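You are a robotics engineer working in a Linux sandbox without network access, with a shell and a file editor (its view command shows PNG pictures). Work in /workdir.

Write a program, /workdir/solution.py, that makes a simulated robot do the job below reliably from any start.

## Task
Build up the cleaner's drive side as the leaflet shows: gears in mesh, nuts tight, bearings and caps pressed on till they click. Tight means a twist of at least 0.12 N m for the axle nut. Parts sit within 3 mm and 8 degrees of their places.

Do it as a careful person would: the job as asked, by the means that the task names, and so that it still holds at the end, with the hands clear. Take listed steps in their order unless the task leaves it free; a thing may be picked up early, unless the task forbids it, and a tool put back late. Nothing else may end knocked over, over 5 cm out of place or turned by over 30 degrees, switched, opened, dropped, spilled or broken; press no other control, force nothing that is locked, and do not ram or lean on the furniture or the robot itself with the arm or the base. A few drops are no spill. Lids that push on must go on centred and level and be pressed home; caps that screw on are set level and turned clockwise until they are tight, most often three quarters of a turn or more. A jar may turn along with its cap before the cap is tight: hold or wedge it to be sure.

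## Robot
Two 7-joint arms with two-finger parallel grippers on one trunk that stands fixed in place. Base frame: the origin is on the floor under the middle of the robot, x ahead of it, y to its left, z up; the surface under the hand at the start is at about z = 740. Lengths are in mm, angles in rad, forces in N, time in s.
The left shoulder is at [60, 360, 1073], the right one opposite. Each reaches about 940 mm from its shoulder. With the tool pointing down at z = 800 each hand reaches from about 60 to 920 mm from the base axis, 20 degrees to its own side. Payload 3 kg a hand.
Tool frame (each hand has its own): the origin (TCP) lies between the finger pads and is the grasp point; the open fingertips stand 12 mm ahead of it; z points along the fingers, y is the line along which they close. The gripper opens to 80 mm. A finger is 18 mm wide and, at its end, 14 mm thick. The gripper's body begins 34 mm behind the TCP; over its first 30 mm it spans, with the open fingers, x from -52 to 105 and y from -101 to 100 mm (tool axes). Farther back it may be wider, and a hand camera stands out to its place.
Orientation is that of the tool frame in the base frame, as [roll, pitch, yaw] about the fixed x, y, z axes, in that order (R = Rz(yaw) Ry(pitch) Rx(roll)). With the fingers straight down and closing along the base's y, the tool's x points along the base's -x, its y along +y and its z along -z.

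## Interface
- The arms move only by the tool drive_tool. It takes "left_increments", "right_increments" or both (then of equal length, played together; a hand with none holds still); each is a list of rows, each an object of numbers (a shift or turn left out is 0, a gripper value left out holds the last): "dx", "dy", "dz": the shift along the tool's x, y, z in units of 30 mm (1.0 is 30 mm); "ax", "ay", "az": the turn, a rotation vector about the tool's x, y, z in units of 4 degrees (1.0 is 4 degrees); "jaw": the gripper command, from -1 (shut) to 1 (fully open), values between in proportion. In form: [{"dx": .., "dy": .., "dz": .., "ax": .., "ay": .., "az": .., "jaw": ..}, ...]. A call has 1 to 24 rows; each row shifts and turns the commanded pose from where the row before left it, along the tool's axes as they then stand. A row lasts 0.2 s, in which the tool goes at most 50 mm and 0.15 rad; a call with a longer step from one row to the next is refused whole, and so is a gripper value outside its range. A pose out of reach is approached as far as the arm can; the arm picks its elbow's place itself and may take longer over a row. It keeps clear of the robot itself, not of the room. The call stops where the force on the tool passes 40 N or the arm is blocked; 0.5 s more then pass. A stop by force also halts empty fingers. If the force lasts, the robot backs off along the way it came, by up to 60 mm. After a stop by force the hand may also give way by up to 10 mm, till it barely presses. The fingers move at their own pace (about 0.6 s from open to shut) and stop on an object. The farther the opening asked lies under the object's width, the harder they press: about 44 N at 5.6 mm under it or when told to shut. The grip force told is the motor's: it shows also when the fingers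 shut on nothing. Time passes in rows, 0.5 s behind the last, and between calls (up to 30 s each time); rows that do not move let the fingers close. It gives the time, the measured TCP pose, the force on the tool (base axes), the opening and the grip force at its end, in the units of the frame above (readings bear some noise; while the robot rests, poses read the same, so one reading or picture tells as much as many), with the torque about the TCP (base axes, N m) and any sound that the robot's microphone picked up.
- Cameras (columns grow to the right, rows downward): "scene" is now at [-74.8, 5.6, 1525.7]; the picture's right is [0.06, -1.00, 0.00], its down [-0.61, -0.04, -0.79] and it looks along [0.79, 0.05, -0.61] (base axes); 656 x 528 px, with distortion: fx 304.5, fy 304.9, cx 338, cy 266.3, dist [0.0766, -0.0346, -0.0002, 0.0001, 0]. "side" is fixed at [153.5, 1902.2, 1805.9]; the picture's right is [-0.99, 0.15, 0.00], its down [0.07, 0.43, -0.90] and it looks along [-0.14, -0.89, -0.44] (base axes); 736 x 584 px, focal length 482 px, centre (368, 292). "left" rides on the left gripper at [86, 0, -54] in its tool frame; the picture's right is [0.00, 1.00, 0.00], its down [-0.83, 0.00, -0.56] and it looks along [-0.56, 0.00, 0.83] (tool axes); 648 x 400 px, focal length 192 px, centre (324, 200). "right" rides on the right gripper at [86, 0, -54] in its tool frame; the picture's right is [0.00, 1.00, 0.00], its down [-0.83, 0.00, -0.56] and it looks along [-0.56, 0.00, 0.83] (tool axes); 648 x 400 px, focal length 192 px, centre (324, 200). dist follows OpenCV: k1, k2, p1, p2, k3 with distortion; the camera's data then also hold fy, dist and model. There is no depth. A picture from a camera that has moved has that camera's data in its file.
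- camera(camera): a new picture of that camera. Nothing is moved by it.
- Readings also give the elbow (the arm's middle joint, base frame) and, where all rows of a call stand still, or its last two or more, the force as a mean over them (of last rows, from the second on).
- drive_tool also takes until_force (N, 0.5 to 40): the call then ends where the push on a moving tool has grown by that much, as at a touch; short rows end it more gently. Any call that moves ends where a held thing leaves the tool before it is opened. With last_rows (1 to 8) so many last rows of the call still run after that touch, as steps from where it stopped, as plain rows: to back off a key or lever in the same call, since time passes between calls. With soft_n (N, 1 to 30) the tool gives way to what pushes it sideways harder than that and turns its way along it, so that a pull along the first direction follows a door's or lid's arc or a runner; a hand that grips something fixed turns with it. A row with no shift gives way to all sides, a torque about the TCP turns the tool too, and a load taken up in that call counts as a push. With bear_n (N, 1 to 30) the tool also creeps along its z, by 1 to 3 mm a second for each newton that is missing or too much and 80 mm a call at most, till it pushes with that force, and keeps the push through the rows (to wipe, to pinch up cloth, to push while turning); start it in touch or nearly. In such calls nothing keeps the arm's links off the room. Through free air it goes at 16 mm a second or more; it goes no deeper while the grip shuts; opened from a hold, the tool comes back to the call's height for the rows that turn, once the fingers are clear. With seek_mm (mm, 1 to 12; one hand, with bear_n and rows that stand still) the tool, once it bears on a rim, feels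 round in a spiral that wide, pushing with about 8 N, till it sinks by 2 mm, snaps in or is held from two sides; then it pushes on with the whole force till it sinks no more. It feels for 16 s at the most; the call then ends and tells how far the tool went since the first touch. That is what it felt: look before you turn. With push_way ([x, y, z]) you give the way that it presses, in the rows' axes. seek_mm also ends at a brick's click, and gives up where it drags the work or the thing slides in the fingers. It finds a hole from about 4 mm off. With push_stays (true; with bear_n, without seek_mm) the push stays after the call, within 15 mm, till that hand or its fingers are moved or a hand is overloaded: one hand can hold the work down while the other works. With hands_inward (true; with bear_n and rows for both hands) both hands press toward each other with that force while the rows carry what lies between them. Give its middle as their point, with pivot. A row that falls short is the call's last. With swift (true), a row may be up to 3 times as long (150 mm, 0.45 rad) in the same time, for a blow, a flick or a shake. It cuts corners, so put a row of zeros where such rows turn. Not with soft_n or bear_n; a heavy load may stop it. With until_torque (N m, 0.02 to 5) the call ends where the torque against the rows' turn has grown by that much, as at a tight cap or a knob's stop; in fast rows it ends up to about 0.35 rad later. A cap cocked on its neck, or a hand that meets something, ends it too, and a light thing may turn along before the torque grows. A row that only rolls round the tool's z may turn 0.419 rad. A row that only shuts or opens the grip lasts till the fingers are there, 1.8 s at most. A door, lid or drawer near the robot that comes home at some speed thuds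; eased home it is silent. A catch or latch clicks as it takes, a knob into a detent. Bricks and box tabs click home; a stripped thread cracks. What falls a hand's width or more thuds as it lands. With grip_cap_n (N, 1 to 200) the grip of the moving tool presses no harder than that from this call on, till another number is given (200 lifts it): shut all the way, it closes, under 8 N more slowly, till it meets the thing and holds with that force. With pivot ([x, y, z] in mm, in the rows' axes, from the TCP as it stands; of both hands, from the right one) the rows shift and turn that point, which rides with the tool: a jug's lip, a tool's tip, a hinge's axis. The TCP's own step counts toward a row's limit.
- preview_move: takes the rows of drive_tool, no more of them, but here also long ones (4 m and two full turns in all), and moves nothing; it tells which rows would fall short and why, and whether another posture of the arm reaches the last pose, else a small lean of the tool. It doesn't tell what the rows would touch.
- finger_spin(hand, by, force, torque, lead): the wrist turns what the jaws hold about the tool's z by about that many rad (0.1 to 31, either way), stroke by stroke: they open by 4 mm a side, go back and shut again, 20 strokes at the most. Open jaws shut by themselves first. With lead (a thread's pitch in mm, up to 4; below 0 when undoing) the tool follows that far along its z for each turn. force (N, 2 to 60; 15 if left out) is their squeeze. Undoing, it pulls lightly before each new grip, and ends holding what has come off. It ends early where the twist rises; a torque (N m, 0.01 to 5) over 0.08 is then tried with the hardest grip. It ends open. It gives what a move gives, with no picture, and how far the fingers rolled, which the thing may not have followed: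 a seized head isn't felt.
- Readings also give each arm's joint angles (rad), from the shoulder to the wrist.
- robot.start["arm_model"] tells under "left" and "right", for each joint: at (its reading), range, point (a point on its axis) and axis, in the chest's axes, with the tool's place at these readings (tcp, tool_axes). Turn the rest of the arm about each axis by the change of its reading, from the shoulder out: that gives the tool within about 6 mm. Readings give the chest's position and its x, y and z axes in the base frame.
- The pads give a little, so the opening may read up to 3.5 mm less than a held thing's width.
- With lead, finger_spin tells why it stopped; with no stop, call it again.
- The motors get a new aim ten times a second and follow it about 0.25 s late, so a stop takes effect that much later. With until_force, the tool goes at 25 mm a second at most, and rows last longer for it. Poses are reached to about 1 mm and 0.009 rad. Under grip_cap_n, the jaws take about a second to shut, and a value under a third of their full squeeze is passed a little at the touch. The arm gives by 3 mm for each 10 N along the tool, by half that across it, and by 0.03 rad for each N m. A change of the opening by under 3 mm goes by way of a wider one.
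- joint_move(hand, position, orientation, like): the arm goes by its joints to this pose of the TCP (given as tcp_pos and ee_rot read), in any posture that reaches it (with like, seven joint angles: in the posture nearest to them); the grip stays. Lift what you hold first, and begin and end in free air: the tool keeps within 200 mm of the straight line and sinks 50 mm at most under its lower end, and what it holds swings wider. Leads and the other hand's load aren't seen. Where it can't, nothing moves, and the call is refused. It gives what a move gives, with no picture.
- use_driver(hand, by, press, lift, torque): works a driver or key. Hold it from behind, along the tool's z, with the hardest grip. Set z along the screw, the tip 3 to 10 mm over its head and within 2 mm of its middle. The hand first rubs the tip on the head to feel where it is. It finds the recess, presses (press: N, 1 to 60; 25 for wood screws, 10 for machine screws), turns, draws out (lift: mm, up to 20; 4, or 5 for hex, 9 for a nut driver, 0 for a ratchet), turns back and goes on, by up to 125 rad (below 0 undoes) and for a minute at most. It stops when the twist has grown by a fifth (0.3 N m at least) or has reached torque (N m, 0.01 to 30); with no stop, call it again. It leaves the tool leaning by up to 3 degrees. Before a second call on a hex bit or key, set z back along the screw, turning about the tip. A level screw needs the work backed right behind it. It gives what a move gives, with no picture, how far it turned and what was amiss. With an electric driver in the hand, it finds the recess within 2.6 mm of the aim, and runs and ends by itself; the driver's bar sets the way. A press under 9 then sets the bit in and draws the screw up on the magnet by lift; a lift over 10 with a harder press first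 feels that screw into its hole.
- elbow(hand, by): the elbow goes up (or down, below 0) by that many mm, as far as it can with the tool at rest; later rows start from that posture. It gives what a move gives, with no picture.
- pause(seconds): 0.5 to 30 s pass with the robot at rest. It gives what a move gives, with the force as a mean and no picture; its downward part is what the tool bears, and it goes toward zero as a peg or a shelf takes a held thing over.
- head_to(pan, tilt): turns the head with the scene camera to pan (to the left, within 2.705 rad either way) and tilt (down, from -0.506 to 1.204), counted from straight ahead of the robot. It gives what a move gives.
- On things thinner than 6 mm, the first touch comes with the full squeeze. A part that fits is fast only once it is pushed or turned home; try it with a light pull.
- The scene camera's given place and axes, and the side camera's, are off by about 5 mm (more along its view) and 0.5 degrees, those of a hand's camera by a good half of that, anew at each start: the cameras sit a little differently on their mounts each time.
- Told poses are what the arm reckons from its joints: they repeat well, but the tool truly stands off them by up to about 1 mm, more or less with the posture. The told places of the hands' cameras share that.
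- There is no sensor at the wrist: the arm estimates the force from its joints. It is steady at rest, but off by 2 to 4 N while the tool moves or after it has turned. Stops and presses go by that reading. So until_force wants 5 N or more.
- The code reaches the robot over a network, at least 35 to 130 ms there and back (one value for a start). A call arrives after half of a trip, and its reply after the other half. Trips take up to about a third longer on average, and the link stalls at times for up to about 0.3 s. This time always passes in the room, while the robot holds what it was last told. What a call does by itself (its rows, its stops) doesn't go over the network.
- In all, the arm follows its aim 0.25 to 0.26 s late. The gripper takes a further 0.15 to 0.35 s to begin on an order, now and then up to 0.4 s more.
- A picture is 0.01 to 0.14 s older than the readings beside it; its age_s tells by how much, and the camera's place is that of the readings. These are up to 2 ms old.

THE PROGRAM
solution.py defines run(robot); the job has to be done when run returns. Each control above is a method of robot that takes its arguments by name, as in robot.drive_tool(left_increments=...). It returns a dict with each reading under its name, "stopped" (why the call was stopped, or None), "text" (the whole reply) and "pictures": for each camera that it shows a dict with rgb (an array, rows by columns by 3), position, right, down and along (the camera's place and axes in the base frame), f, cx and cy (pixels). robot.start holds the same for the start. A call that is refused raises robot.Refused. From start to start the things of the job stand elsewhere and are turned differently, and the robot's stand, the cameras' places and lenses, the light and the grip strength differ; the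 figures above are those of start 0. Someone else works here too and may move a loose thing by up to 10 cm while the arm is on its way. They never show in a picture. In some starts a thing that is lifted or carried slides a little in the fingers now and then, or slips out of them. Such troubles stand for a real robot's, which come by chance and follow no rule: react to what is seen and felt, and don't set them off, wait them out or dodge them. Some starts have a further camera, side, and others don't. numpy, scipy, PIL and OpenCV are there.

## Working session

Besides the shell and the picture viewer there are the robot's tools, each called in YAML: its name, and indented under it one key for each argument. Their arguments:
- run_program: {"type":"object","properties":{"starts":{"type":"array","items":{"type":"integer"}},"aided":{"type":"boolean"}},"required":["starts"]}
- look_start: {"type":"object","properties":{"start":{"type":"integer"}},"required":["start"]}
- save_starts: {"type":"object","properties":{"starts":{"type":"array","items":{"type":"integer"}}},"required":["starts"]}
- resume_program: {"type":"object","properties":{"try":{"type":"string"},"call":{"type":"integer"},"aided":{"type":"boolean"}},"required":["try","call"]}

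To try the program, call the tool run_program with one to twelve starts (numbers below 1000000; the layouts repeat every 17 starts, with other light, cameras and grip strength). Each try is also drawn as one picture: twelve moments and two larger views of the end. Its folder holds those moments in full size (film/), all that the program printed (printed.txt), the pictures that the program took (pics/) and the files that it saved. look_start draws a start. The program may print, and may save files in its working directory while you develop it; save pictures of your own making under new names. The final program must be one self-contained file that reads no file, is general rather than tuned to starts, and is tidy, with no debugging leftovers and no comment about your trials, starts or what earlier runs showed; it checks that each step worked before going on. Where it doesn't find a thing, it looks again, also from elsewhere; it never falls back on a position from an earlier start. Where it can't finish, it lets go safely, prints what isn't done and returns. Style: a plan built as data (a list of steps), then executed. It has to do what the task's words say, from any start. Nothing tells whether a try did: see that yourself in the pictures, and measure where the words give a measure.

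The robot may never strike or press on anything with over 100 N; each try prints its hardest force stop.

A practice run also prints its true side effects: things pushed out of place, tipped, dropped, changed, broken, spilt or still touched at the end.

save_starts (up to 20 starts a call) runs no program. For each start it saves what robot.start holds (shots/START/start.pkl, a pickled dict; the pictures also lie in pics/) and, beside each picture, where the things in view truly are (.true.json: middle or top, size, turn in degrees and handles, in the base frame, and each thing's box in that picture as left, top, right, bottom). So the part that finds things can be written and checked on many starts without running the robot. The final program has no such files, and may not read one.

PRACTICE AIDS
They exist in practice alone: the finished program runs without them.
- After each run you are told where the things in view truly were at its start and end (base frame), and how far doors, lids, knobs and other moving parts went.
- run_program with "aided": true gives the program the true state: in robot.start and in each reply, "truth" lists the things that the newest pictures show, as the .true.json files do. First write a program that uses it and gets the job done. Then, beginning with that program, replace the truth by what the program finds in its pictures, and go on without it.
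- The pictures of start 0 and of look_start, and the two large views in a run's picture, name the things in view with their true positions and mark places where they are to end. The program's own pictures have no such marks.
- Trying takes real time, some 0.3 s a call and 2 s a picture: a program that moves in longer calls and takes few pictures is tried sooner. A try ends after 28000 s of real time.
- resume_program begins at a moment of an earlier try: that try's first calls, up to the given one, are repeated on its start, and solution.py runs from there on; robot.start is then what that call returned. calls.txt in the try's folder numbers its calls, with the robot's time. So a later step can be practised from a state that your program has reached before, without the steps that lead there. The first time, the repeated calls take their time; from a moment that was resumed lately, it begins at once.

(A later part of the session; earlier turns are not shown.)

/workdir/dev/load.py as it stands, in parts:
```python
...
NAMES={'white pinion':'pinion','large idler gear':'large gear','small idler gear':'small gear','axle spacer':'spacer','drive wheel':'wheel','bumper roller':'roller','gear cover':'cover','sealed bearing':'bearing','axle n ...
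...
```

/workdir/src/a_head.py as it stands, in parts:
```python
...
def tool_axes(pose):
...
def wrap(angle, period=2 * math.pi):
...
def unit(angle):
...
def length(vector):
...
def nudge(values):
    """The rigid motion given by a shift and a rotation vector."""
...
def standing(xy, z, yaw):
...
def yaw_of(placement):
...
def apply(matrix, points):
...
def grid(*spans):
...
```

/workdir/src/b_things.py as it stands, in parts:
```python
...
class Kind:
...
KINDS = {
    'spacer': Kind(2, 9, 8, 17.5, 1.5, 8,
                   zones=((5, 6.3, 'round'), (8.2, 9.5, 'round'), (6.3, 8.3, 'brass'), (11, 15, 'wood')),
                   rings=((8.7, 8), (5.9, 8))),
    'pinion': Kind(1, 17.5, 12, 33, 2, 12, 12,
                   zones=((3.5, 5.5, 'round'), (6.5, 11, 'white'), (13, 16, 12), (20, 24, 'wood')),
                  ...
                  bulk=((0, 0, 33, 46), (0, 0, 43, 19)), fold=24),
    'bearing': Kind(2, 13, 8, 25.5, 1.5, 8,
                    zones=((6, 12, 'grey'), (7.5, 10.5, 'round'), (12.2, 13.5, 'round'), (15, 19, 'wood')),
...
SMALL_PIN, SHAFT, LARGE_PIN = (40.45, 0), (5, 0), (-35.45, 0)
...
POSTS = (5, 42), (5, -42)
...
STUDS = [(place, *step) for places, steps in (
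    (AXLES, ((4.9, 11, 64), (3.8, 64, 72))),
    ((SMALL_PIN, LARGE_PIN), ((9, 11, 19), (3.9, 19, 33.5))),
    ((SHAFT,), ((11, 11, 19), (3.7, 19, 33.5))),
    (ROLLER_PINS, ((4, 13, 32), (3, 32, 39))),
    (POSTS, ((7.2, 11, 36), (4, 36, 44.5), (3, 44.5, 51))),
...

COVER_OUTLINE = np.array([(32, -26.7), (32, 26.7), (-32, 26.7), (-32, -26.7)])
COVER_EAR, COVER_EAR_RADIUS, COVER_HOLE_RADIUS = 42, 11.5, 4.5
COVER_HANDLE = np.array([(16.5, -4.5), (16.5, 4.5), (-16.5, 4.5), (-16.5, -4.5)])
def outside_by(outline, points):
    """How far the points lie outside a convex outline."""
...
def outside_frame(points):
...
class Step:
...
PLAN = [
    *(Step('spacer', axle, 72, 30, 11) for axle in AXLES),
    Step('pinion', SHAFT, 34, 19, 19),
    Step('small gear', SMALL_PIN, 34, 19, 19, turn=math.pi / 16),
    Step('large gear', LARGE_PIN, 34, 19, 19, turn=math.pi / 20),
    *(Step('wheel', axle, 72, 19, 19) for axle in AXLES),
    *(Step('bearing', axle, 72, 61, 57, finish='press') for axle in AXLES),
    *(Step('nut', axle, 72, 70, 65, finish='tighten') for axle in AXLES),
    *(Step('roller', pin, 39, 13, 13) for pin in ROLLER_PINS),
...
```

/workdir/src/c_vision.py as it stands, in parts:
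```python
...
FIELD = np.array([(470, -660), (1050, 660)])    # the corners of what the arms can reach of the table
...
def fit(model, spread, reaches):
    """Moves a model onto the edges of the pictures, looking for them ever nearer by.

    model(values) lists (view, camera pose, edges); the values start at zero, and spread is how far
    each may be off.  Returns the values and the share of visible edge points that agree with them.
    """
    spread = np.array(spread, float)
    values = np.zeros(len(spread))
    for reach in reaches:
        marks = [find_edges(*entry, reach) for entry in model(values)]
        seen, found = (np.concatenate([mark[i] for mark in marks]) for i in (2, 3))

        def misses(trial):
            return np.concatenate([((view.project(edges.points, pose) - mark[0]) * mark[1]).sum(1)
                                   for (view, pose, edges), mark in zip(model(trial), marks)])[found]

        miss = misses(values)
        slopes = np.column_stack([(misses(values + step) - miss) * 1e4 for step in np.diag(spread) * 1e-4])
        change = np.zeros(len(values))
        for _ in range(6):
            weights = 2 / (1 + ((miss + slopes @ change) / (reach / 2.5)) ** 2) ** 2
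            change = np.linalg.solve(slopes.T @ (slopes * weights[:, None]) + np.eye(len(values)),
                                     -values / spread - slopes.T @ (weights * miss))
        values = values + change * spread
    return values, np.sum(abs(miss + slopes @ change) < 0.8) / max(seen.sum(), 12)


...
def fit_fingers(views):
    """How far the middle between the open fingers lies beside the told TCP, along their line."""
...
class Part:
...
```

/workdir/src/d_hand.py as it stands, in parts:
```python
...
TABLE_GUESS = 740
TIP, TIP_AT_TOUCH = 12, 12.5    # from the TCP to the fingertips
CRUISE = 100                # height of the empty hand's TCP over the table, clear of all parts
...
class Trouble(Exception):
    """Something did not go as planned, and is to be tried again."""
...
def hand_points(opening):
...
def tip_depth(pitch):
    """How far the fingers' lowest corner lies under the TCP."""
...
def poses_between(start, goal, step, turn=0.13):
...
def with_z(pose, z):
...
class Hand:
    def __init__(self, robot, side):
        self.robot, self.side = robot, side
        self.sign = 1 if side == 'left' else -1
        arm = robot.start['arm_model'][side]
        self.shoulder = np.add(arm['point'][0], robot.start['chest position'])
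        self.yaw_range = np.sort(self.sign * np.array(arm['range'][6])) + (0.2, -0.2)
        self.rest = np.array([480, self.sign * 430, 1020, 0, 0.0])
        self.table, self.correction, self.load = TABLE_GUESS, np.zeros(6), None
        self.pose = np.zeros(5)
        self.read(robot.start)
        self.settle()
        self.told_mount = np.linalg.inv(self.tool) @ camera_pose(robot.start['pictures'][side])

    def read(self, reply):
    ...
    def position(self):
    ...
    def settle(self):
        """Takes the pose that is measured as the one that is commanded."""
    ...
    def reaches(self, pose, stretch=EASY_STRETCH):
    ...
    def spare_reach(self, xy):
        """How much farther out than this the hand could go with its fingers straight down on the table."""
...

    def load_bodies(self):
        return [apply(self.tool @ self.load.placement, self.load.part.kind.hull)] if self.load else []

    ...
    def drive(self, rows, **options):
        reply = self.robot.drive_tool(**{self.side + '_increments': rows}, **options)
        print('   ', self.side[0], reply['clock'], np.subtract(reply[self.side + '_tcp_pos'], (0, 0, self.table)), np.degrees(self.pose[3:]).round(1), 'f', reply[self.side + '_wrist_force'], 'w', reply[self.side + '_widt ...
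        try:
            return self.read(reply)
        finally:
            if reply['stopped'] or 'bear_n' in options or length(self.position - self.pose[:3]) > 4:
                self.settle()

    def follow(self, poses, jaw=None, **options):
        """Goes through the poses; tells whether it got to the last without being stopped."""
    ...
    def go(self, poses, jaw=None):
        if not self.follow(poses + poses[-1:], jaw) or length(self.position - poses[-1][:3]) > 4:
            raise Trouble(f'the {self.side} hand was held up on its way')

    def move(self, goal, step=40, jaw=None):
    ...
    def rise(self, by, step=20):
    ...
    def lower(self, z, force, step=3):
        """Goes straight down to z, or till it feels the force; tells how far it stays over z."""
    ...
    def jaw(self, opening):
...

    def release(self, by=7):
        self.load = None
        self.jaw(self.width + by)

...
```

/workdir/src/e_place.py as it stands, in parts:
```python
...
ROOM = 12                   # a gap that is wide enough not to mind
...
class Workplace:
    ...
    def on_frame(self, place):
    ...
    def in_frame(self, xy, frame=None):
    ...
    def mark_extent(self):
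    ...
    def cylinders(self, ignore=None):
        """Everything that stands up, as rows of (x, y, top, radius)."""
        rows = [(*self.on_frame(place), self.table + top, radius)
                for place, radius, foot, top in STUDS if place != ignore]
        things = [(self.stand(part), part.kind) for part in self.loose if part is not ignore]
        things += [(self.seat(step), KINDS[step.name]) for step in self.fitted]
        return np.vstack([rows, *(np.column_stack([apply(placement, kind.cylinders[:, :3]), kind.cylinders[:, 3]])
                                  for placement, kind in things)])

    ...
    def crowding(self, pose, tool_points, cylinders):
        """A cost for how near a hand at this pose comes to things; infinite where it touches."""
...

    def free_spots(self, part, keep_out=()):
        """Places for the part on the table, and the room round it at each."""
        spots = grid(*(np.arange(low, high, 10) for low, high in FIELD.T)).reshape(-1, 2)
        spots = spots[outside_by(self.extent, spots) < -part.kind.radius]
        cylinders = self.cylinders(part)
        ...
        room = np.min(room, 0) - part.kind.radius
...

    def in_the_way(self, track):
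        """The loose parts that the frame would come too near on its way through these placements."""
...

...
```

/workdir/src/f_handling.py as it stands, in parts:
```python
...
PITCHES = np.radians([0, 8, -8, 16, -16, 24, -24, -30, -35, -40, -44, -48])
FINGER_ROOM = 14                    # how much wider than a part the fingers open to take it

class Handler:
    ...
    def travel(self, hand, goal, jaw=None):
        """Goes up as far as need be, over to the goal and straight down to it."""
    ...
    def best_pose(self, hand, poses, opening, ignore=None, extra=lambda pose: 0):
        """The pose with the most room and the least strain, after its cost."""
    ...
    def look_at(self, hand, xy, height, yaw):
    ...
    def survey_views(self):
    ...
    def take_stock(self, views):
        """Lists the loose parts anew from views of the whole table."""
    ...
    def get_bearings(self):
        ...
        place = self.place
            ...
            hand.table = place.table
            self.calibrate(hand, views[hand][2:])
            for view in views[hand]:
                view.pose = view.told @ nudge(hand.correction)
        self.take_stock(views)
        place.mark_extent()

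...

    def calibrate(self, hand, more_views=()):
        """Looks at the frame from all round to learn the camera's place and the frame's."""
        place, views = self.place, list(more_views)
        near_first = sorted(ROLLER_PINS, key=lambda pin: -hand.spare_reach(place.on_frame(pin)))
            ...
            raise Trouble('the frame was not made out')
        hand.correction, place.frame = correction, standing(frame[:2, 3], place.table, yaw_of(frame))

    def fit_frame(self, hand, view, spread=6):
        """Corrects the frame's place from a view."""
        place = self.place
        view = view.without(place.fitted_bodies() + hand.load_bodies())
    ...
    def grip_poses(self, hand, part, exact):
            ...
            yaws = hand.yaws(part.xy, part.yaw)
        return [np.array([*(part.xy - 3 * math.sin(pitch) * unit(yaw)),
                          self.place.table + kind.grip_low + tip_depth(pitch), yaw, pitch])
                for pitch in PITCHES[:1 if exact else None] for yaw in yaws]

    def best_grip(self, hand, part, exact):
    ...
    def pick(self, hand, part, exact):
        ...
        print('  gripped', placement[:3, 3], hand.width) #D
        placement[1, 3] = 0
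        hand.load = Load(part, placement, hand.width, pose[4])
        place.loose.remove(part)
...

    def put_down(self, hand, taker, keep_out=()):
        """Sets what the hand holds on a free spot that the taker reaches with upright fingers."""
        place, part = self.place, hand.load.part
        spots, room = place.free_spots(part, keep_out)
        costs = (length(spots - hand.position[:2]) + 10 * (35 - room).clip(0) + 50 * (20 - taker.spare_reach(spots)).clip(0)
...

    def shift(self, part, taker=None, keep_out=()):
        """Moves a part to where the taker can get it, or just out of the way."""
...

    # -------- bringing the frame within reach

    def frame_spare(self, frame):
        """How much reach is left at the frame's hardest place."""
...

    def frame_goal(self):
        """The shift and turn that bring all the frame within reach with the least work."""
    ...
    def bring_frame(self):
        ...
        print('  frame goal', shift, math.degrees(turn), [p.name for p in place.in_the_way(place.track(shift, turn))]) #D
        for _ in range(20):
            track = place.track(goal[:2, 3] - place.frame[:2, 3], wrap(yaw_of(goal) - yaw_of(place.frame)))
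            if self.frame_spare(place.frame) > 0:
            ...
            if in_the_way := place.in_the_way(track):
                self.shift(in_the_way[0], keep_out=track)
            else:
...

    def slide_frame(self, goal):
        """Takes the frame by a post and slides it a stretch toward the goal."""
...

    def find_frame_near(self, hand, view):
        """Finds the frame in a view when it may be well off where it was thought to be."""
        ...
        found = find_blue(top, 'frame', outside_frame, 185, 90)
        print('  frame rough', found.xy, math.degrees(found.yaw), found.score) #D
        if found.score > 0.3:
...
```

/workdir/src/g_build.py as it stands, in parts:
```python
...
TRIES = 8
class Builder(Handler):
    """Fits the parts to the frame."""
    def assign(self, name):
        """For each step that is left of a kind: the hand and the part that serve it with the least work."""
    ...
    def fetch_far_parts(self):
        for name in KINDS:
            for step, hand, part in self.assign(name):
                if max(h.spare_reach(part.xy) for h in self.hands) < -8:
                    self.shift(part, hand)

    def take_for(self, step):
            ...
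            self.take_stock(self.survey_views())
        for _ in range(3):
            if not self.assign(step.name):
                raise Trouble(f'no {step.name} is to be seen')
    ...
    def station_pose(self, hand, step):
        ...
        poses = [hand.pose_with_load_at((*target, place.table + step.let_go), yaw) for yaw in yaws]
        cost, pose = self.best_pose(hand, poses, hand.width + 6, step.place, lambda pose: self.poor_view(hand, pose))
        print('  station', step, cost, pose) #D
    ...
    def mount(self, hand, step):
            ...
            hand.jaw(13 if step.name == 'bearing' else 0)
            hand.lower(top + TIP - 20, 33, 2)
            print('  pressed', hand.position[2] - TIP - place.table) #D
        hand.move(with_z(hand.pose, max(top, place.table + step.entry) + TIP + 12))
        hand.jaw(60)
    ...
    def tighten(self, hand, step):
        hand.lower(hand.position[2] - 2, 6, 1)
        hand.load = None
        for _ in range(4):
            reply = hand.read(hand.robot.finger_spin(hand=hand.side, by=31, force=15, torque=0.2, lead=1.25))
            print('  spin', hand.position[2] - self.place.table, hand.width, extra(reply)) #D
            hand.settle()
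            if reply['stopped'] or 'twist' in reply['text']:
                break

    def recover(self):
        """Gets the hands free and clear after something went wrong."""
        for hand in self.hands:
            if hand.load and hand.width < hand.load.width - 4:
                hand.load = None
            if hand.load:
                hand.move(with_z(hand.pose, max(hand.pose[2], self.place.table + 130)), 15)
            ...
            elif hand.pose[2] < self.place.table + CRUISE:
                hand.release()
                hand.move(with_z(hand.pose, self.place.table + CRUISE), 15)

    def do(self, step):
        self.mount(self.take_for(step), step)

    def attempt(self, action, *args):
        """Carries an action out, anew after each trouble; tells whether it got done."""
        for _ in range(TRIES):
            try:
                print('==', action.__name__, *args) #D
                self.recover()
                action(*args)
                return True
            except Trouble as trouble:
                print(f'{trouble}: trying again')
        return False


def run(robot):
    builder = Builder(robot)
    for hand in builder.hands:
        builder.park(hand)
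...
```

View /workdir/pics/a.png

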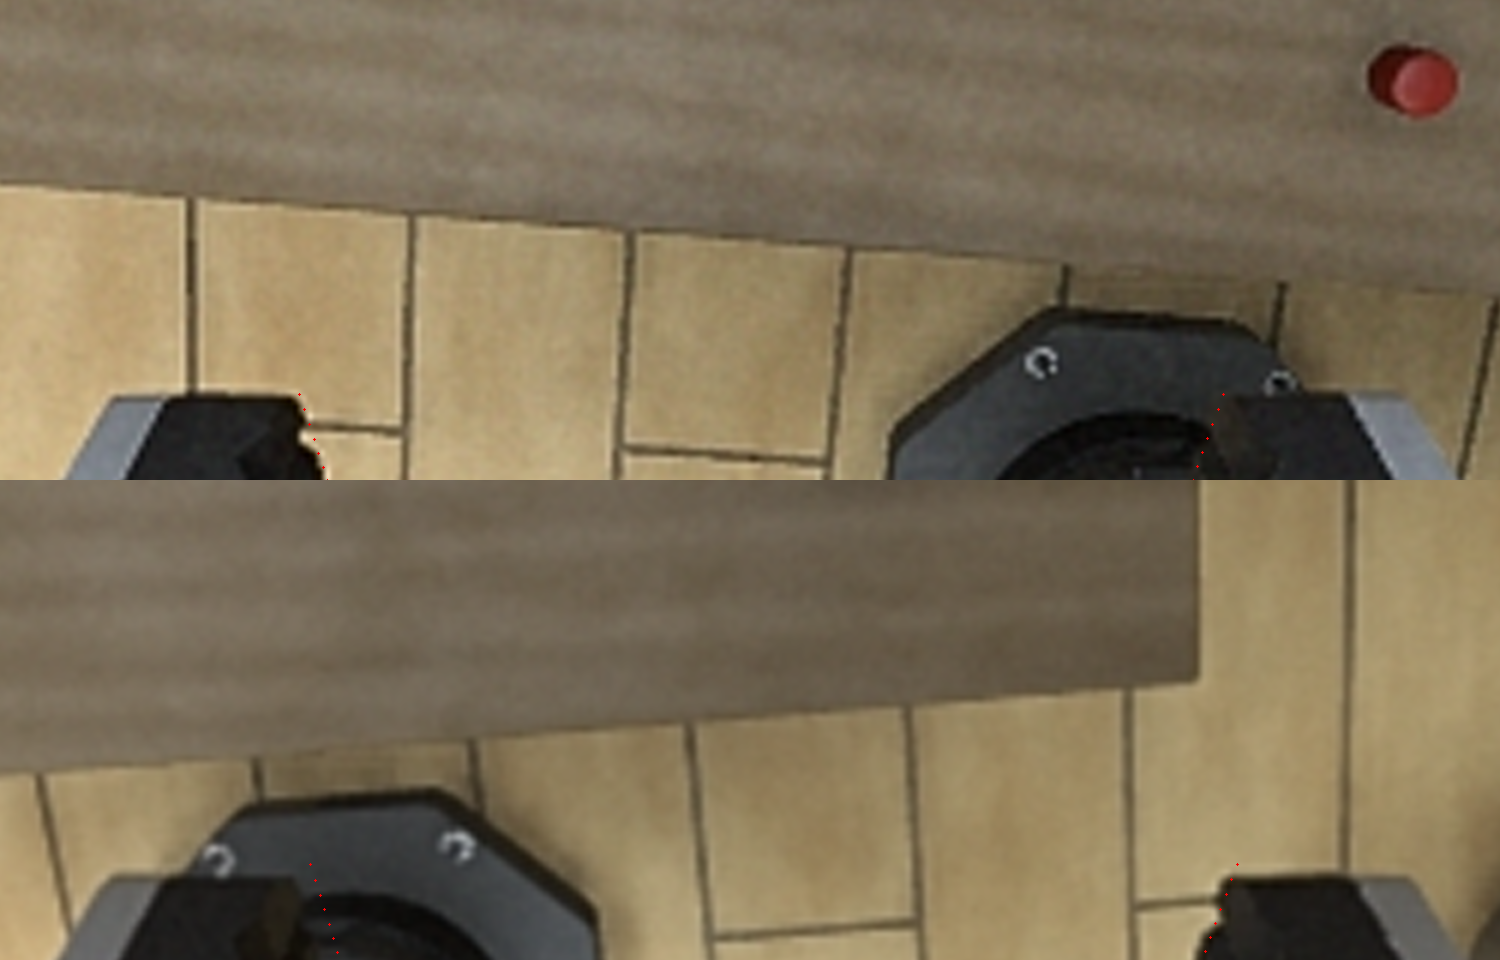

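```bash
cd /workdir; python3 - <<'E'
p='src/d_hand.py';s=open(p).read()
s=s.replace("self.table, self.correction, self.load = TABLE_GUESS, np.zeros(6), None\n","""self.table, self.load = TABLE_GUESS, None
        self.correction = np.zeros(6)       # of the camera's told place
        self.middle = np.zeros(3)           # the point between the fingers, in the tool's told axes
""")
s=s.replace('''        reply = self.robot.drive_tool(**{self.side + '_increments': rows}, **options)
''','''        try:
            reply = self.robot.drive_tool(**{self.side + '_increments': rows}, **options)
        except self.robot.Refused as refusal:
            self.settle()
            raise Trouble(f'a move was refused ({refusal})') from refusal
''')
s=s.replace("if reply['stopped'] or 'bear_n' in options or length(self.position - self.pose[:3]) > 4:","if reply['stopped'] or 'bear_n' in options:")
s=s.replace('''        if not self.follow(poses + poses[-1:], jaw) or length(self.position - poses[-1][:3]) > 4:
            raise Trouble(f'the {self.side} hand was held up on its way')
''','''        """Goes through free air; where it ends beside its goal, it makes up for that once."""
        goal = poses[-1]
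        for _ in range(2):
            if not self.follow([*poses, goal], jaw):
                break
            if length(self.position - goal[:3]) < 3.5:
                return
            self.settle()
            poses = poses_between(self.pose, goal, 20)
        raise Trouble(f'the {self.side} hand was held up on its way')
''')
s=s.replace('''    def load_bodies(self):''','''    def centred(self, pose):
        """The pose that brings the point between the fingers where this one has the TCP."""
        return np.array([*(pose[:3] - tool_axes(pose) @ self.middle), *pose[3:]])

    def load_bodies(self):''')
s=s.replace('''    def release(self''','''    def heard(self):
        return 'heard:' in self.reply['text']

    def release(self''')
open(p,'w').write(s)

p='src/e_place.py';s=open(p).read()
s=s.replace('''        rows = [(*self.on_frame(place), self.table + top, radius)
                for place, radius, foot, top in STUDS if place != ignore]
''','''        rows = [(*self.on_frame(place), self.table + top, radius) for place, radius, _, top in STUDS]
''')
a=s.index("    def free_spots");b=s.index("    def in_the_way")
s=s[:a]+'''    def free_spots(self, part, keep_clear=None):
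        """Places for the part on the table, and the room round it at each.

        keep_clear(spots) tells how far they are from a further area that is to stay free.
        """
        spots = grid(*(np.arange(low, high, 10) for low, high in FIELD.T)).reshape(-1, 2)
        spots = spots[outside_by(self.extent, spots) < -part.kind.radius]
        cylinders = self.cylinders(part)
        gaps = [(cdist(spots, cylinders[:, :2]) - cylinders[:, 3]).min(1), outside_frame(self.in_frame(spots)),
                np.interp(spots[:, 1], *self.back) - spots[:, 0]]
        if keep_clear:
            gaps.append(keep_clear(spots))
        room = np.min(gaps, 0) - part.kind.radius
        return spots[room > ROOM + 4], room[room > ROOM + 4]

    def off_track(self, track, xy):
        """How far the points stay from the frame on its way through these placements."""
        return np.min([outside_frame(self.in_frame(xy, frame)) for frame in track], 0)

    def in_the_way(self, track):
        xy, radii = np.array([p.xy for p in self.loose]), np.array([p.kind.radius for p in self.loose])
        too_near = self.off_track(track, xy) < np.minimum(radii + ROOM, outside_frame(self.in_frame(xy)) - 2)
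        return list(itertools.compress(self.loose, too_near))

    def track(self, shift, turn, steps=8):
        """The frame's placements while it is shifted and turned evenly."""
        return [standing(self.frame[:2, 3] + share * shift, self.table, yaw_of(self.frame) + share * turn)
                for share in np.linspace(0, 1, steps + 1)[1:]]


'''
open(p,'w').write(s)

p='src/b_things.py';s=open(p).read()
s=s.replace('''
COVER_OUTLINE =''','''# Where the fingers can hold the frame, as the two points that they touch: round a post, or round a
# post and a gear's pin, which is the only hold that can turn it.
HOLDS = [(np.add(post, 7.2 * away), np.subtract(pin, 3.9 * away)) for post in POSTS for pin in (SMALL_PIN, LARGE_PIN)
         for away in [np.subtract(post, pin) / math.dist(post, pin)]]

COVER_OUTLINE =''')
s=s.replace("Step('bearing', axle, 72, 61, 57,","Step('bearing', axle, 72, 61.5, 56,").replace("Step('nut', axle, 72, 70, 65,","Step('nut', axle, 72, 70, 64,")
s=s.replace("*(Step('wheel', axle, 72, 19, 19)","*(Step('wheel', axle, 72, 18.5, 18.5)")
s=s.replace("'bearing': Kind(2, 13, 8, 25.5, 1.5, 8,","'bearing': Kind(2, 13, 8, 25.5, 2, 8,")
a=s.index("# Where the fingers can hold");b=s.index("COVER_OUTLINE =")
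s=s[:a]+'''POST_RADIUS, PIN_RADIUS, BOSS_TOP = 7.2, 3.9, 19

'''+s[b:]
open(p,'w').write(s)

p='src/f_handling.py';s=open(p).read()
s=s.replace("FINGER_ROOM = 14                    # how much","FINGER_ROOM = 11                    # how much")
s=s.replace('''            for view in views[hand]:
                view.pose = view.told @ nudge(hand.correction)
''','')
s=s.replace("self.calibrate(hand, views[hand][2:])","self.calibrate(hand, views[hand])")
s=s.replace('''    def calibrate(self, hand, more_views=()):
        """Looks at the frame from all round to learn the camera's place and the frame's."""
        place, views = self.place, list(more_views)''','''    def calibrate(self, hand, survey):
        """Looks at the frame from all round to learn its place, the camera's and the fingers'."""
        place, views = self.place, survey[2:]''')
s=s.replace('''        hand.correction, place.frame = correction, standing(frame[:2, 3], place.table, yaw_of(frame))
''','''        hand.correction, place.frame = correction, standing(frame[:2, 3], place.table, yaw_of(frame))
        for view in survey + views:
            view.pose = view.told @ nudge(correction)
        hand.middle[1] = fit_fingers(views)
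''')
s=s.replace('''        return [np.array([*(part.xy - 3 * math.sin(pitch) * unit(yaw)),
                          self.place.table + kind.grip_low + tip_depth(pitch), yaw, pitch])''','''        return [hand.centred(np.array([*(part.xy - 3 * math.sin(pitch) * unit(yaw)),
                                       self.place.table + kind.grip_low + tip_depth(pitch), yaw, pitch]))''')
s=s.replace("placement[1, 3] = 0\n","placement[1, 3] = hand.middle[1]\n")
s=s.replace("keep_out=()):\n        \"\"\"Sets","keep_clear=None):\n        \"\"\"Sets").replace("place.free_spots(part, keep_out)","place.free_spots(part, keep_clear)")
a=s.index("    def shift(self");b=s.index("    # -------- bringing the frame")
s=s[:a]+'''    def able_hand(self, part):
        """The hand that can best take a part in some way, if one can."""
        costs = {hand: self.best_grip(hand, part, False)[0] - 0.1 * hand.spare_reach(part.xy) for hand in self.hands}
        return min((hand for hand in costs if costs[hand] < math.inf), key=costs.get, default=None)

    def shift(self, part, taker=None, keep_clear=None):
        """Moves a part to where the taker can get it, or just out of the way; or else what hems it in."""
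        hand = self.able_hand(part)
        if hand:
            self.pick(hand, part, False)
            self.put_down(hand, taker or hand, keep_clear)
            return
        others = sorted((p for p in self.place.loose if p is not part), key=lambda p: length(p.xy - part.xy) - p.kind.radius)
        others = [other for other in others[:4] if self.able_hand(other)]
        if not others:
            raise Trouble(f'there is no room to take the {part.name}')
        other = next((other for other in others if self.frees(other, part)), others[0])
        self.shift(other, keep_clear=lambda spots: np.minimum(length(spots - part.xy) - 100,
                                                              keep_clear(spots) if keep_clear else math.inf))

    def frees(self, other, part):
        """Whether the part could be taken if the other one were gone."""
        self.place.loose.remove(other)
        hand = self.able_hand(part)
        self.place.loose.append(other)
        return hand is not None

'''+s[b:]
s=s.replace("self.shift(in_the_way[0], keep_out=track)","self.shift(in_the_way[0], keep_clear=lambda spots: place.off_track(track, spots))")
s=s.replace("for _ in range(20):\n            track","for _ in range(25):\n            track")
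a=s.index("    def slide_frame");b=s.index("    def find_frame_near")
s=s[:a]+'''    def frame_holds(self, hand, shift, turn):
        """The ways to slide the frame, as (cost, width, poses): by a post and a pin, or less surely by a post."""
        place = self.place
        loose = place.cylinders()[len(STUDS):]
        for post, pin in itertools.product(POSTS, (SMALL_PIN, LARGE_PIN, None)):
            centre, width = place.on_frame(post), 2 * POST_RADIUS
            if pin:
                span = place.on_frame(pin) - centre
                width = POST_RADIUS + length(span) + PIN_RADIUS
                centre += (width / 2 - POST_RADIUS) * span / length(span)
                yaws = hand.yaws(centre, math.atan2(span[0], -span[1]), math.pi)
                share = 1 / max(1, abs(turn) / 0.8)
                track = place.track(share * shift, share * turn)
            else:
                yaws, track = hand.yaws(centre), place.track(shift / max(1, length(shift) / 40), 0)
            motions = [frame @ np.linalg.inv(place.frame) for frame in track]

            def carried(pose, motion):
                return np.array([*apply(motion, pose[:3]), pose[3] + yaw_of(motion), pose[4]])

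            poses = [hand.centred(np.array([*centre, place.table + BOSS_TOP + 2.5 + tip_depth(pitch), yaw, pitch]))
                     for pitch in PITCHES[:9] for yaw in yaws]
            points = hand_points(width + FINGER_ROOM)
            cost, pose = self.best_pose(hand, [pose for pose in poses if hand.reaches(carried(pose, motions[-1]))],
                                        width + FINGER_ROOM,
                                        extra=lambda pose: place.crowding(carried(pose, motions[-1]), points, loose))
            if cost < math.inf:
                yield cost + (0 if pin else 1000), hand, width, [pose, *(carried(pose, motion) for motion in motions)]

    def slide_frame(self, goal):
        """Takes hold of the frame and slides it a stretch toward the goal."""
        place = self.place

        def best_hold(hands):
            shift, turn = goal[:2, 3] - place.frame[:2, 3], wrap(yaw_of(goal) - yaw_of(place.frame))
            holds = [hold for hand in hands for hold in self.frame_holds(hand, shift, turn)]
            print('  holds', [(round(h[0]), h[1].side, round(h[2]), np.degrees(h[3][0][3:]).round().tolist()) for h in holds], shift, math.degrees(turn)) #D
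            if not holds:
                raise Trouble('there is no room to take hold of the frame')
            return min(holds, key=lambda hold: hold[0])[1:]

        hand, width, poses = best_hold(self.hands)
        self.fit_frame(hand, self.look_at(hand, poses[0][:2], 60, poses[0][3]))
        hand, width, poses = best_hold([hand])
        self.travel(hand, with_z(poses[0], poses[0][2] + 36), width + FINGER_ROOM)
        if hand.lower(poses[0][2], 10, 4) > 2:
            raise Trouble('the fingers met something on their way to the frame')
        hand.jaw(0)
        if abs(hand.width - width) > 4:
            raise Trouble('the fingers did not get hold of the frame')
        before = hand.tool
        hand.follow([pose for a, b in zip(poses, poses[1:]) for pose in poses_between(a, b, 7, 0.035)])
        frame = hand.tool @ np.linalg.inv(before) @ place.frame
        place.frame = standing(frame[:2, 3], place.table, yaw_of(frame))
        hand.release(FINGER_ROOM)
        hand.rise(45)
        self.find_frame_near(hand, self.look_at(hand, hand.pose[:2], 70, hand.pose[3]))

'''+s[b:]
s=s.replace('''        print('  frame rough', found.xy,''','''        print('  frame thought', place.frame[:2, 3], math.degrees(yaw_of(place.frame)), 'rough', found.xy,''')
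open(p,'w').write(s)

p='src/g_build.py';s=open(p).read()
s=s.replace("hand.width + 6, step.place, lambda","hand.width + 6, extra=lambda")
s=s.replace("for _ in range(3):\n            if not self.assign","for _ in range(6):\n            if not self.assign")
s=s.replace('''        for name in KINDS:
            for step, hand, part in self.assign(name):
                if max(h.spare_reach(part.xy) for h in self.hands) < -8:
                    self.shift(part, hand)
''','''        for _ in PLAN:
            far = [(part, hand) for name in KINDS for _, hand, part in self.assign(name)
                   if max(h.spare_reach(part.xy) for h in self.hands) < -8]
            if not far:
                return
            self.shift(*far[0])
''')
s=s.replace('''            hand.lower(top + TIP - 20, 33, 2)
            print('  pressed', hand.position[2] - TIP - place.table) #D
''','''            hand.lower(top + TIP - 12, 7, 2)
            print('  press from', hand.position[2] - TIP - place.table) #D
            hand.drive([{}] * 8, bear_n=30)
            print('  pressed', hand.position[2] - TIP - place.table) #D
''')
s=s.replace('''            if reply['stopped'] or 'twist' in reply['text']:
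                break''','''            if reply['stopped'] or hand.position[2] - start < -7.5 or _ == 2:
                break''').replace("        hand.load = None\n        for _ in range(4):","        hand.load = None\n        start = hand.position[2]\n        for _ in range(4):")
a=s.index("    def attempt");b=s.index("def run")
s=s[:a]+'''    def attempt(self, action, *args):
        """Carries an action out, anew after each trouble; tells whether it got done."""
        for tries in range(TRIES):
            try:
                mark(self, action, args) #D
                if tries:
                    self.recover()
                action(*args)
                return True
            except Trouble as trouble:
                print(f'{trouble}: trying again')
                lost = isinstance(trouble, Slipped) #D
        return False


'''+s[b:]
s=s.replace('''                hand.release()
                hand.move(with_z(hand.pose, self.place.table + CRUISE), 15)
''','''                hand.release()
                hand.move(with_z(hand.pose, self.place.table + CRUISE), 15)
        if lost:
            self.take_stock(self.survey_views())
''').replace('''        for hand in self.hands:
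            if hand.load and hand.width < hand.load.width - 4:
                hand.load = None
''','''        lost = False
        for hand in self.hands:
            if hand.load and hand.width < hand.load.width - 4:
                hand.load, lost = None, True
''')
s=s.replace("                lost = isinstance(trouble, Slipped) #D\n","")
s=s.replace('''    builder = Builder(robot)
''','''    builder = Builder(robot)
''')
open(p,'w').write(s)
E
cat >> dev/shim.py <<'E'

STATES=[]
def mark(b,action,args):
    print('==',action.__name__,*args,'t',max(h.reply['clock'] for h in b.hands))
    STATES.append(dict(what=(action.__name__,str(args[0]) if args else ''),clock=max(h.reply['clock'] for h in b.hands),table=b.place.table,frame=b.place.frame,back=b.place.back,extent=b.place.extent,
        loose=[(p.name,p.xy,p.yaw,p.score) for p in b.place.loose],fitted=[PLAN.index(s) for s in b.place.fitted],
        hands=[dict(pose=h.pose,aim=h.aim,correction=h.correction,middle=h.middle,told_mount=h.told_mount,table=h.table,shoulder=h.shoulder,yaw_range=h.yaw_range) for h in b.hands]))
    pickle.dump(STATES,open('states.pkl','wb'))
E
python3 build.py; cat > dev/plan.py <<'E'
# offline planning test on truth layouts
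exec(open('/workdir/dev/load.py').read())
import json
def extra(*a): return ''
def builder_for(s):
    st=pickle.load(open(f'/workdir/shots/{s}/start.pkl','rb'))
    class R: start=st
    b=Builder(R);T={}
    for f in glob.glob(f'/workdir/shots/{s}/pics/*.true.json'):
        for t in json.load(open(f))['things']: T[(t['name'],tuple(t['centre']))]=t
    for t in T.values():
        n=NAMES[t['name']];y=math.radians(t['yaw'])
        if n=='frame': b.place.frame=standing(t['centre'][:2],740,y)
        else: b.place.loose.append(Part(n,np.array(t['centre'][:2]),y+(math.pi/2 if n=='cover' else 0),1))
    b.place.back=(np.array([-700,700.]),np.array([1000,1000.]));b.place.mark_extent()
    return b
if __name__=='__main__':
  for s in range(17):
    b=builder_for(s);t0=time.time();P=b.place
    shift,turn=b.frame_goal()
    W=P.in_the_way(P.track(shift,turn))
    holds=[h for hand in b.hands for h in b.frame_holds(hand,shift,turn)]
    print(s,P.frame[:2,3],round(b.frame_spare(P.frame)),shift,round(math.degrees(turn)),[p.name for p in W],sorted((round(h[0]),round(h[2]),round(math.degrees(h[3][0][4]))) for h in holds)[:3],end=' ')
    P.frame=P.track(shift,turn)[-1];P.loose=[p for p in P.loose if p not in W]
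    print('stuck',[(p.name,p.xy) for p in P.loose if not b.able_hand(p)],round(time.time()-t0,1))
E
python3 dev/plan.py
```

```text
dev 1473 lines
0 [ 783. -103.] -28 [-40. -20.] -10 [] [(226, 69, 0), (256, 66, 0), (271, 66, 0)] stuck [] 2.2
1 [770. -35.] -39 [-20. -80.] 0 ['wheel'] [(238, 66, 0), (245, 69, 0), (260, 69, 8)] stuck [] 2.1
2 [783. -32.] -51 [-50. -40.] 0 ['cap'] [(227, 66, 0), (254, 69, 0), (289, 69, 8)] stuck [] 1.9
3 [ 760. -103.] -6 [-10. -20.] 0 [] [(254, 69, 0), (254, 69, 0), (255, 66, 0)] stuck [] 2.2
4 [841. -68.] -92 [-110.  -20.] 10 ['cover'] [(314, 66, 8), (480, 69, 24), (1117, 14, 8)] stuck [] 2.3
5 [856.  12.] -128 [-100.  140.] 0 ['bearing'] [(1153, 14, 24), (1172, 14, 24)] stuck [] 2.1
6 [770.  15.] -51 [-50.  40.] 10 [] [(227, 66, 0), (227, 66, 0), (254, 69, 0)] stuck [] 2.2
7 [802. -29.] -70 [-80. -20.] 0 ['small gear', 'bearing', 'bearing'] [(268, 66, 0), (308, 69, 24), (365, 69, 8)] stuck [] 1.9
8 [774.  55.] -38 [-50.  20.] 0 ['pinion', 'large gear'] [(260, 69, 0), (262, 66, 0), (277, 66, 8)] stuck [] 2.1
9 [799.  14.] -78 [-80. -60.] 0 ['cover'] [(317, 69, 8), (333, 66, 24), (342, 69, -30)] stuck [] 2.1
10 [773.  57.] -37 [-40.  40.] 0 ['spacer'] [(226, 69, 0), (227, 66, 0), (275, 66, 8)] stuck [] 2.1
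11 [735. -28.] -116 [-40.  60.] -50 ['cover'] [(225, 66, 0), (225, 69, 0), (227, 66, 0)] stuck [] 2.3
12 [823. -41.] -87 [-90. -80.] 0 ['large gear', 'spacer'] [(300, 69, 8), (415, 66, 24), (610, 66, 16)] stuck [] 1.9
13 [770.  15.] -51 [-50.  40.] 0 ['small gear'] [(254, 69, 0), (255, 66, 0), (255, 66, 0)] stuck [] 2.2
14 [764. -41.] -31 [-40. -20.] 0 ['large gear'] [(226, 69, 0), (227, 66, 0), (245, 69, 0)] stuck [] 2.0
15 [795. -82.] -45 [-50. -20.] 0 ['cover'] [(254, 69, 0), (255, 66, 0), (309, 69, 16)] stuck [] 1.9
16 [770.  65.] -31 [-40.  20.] 0 [] [(226, 69, 0), (227, 66, 0), (275, 66, 8)] stuck [] 2.0
```

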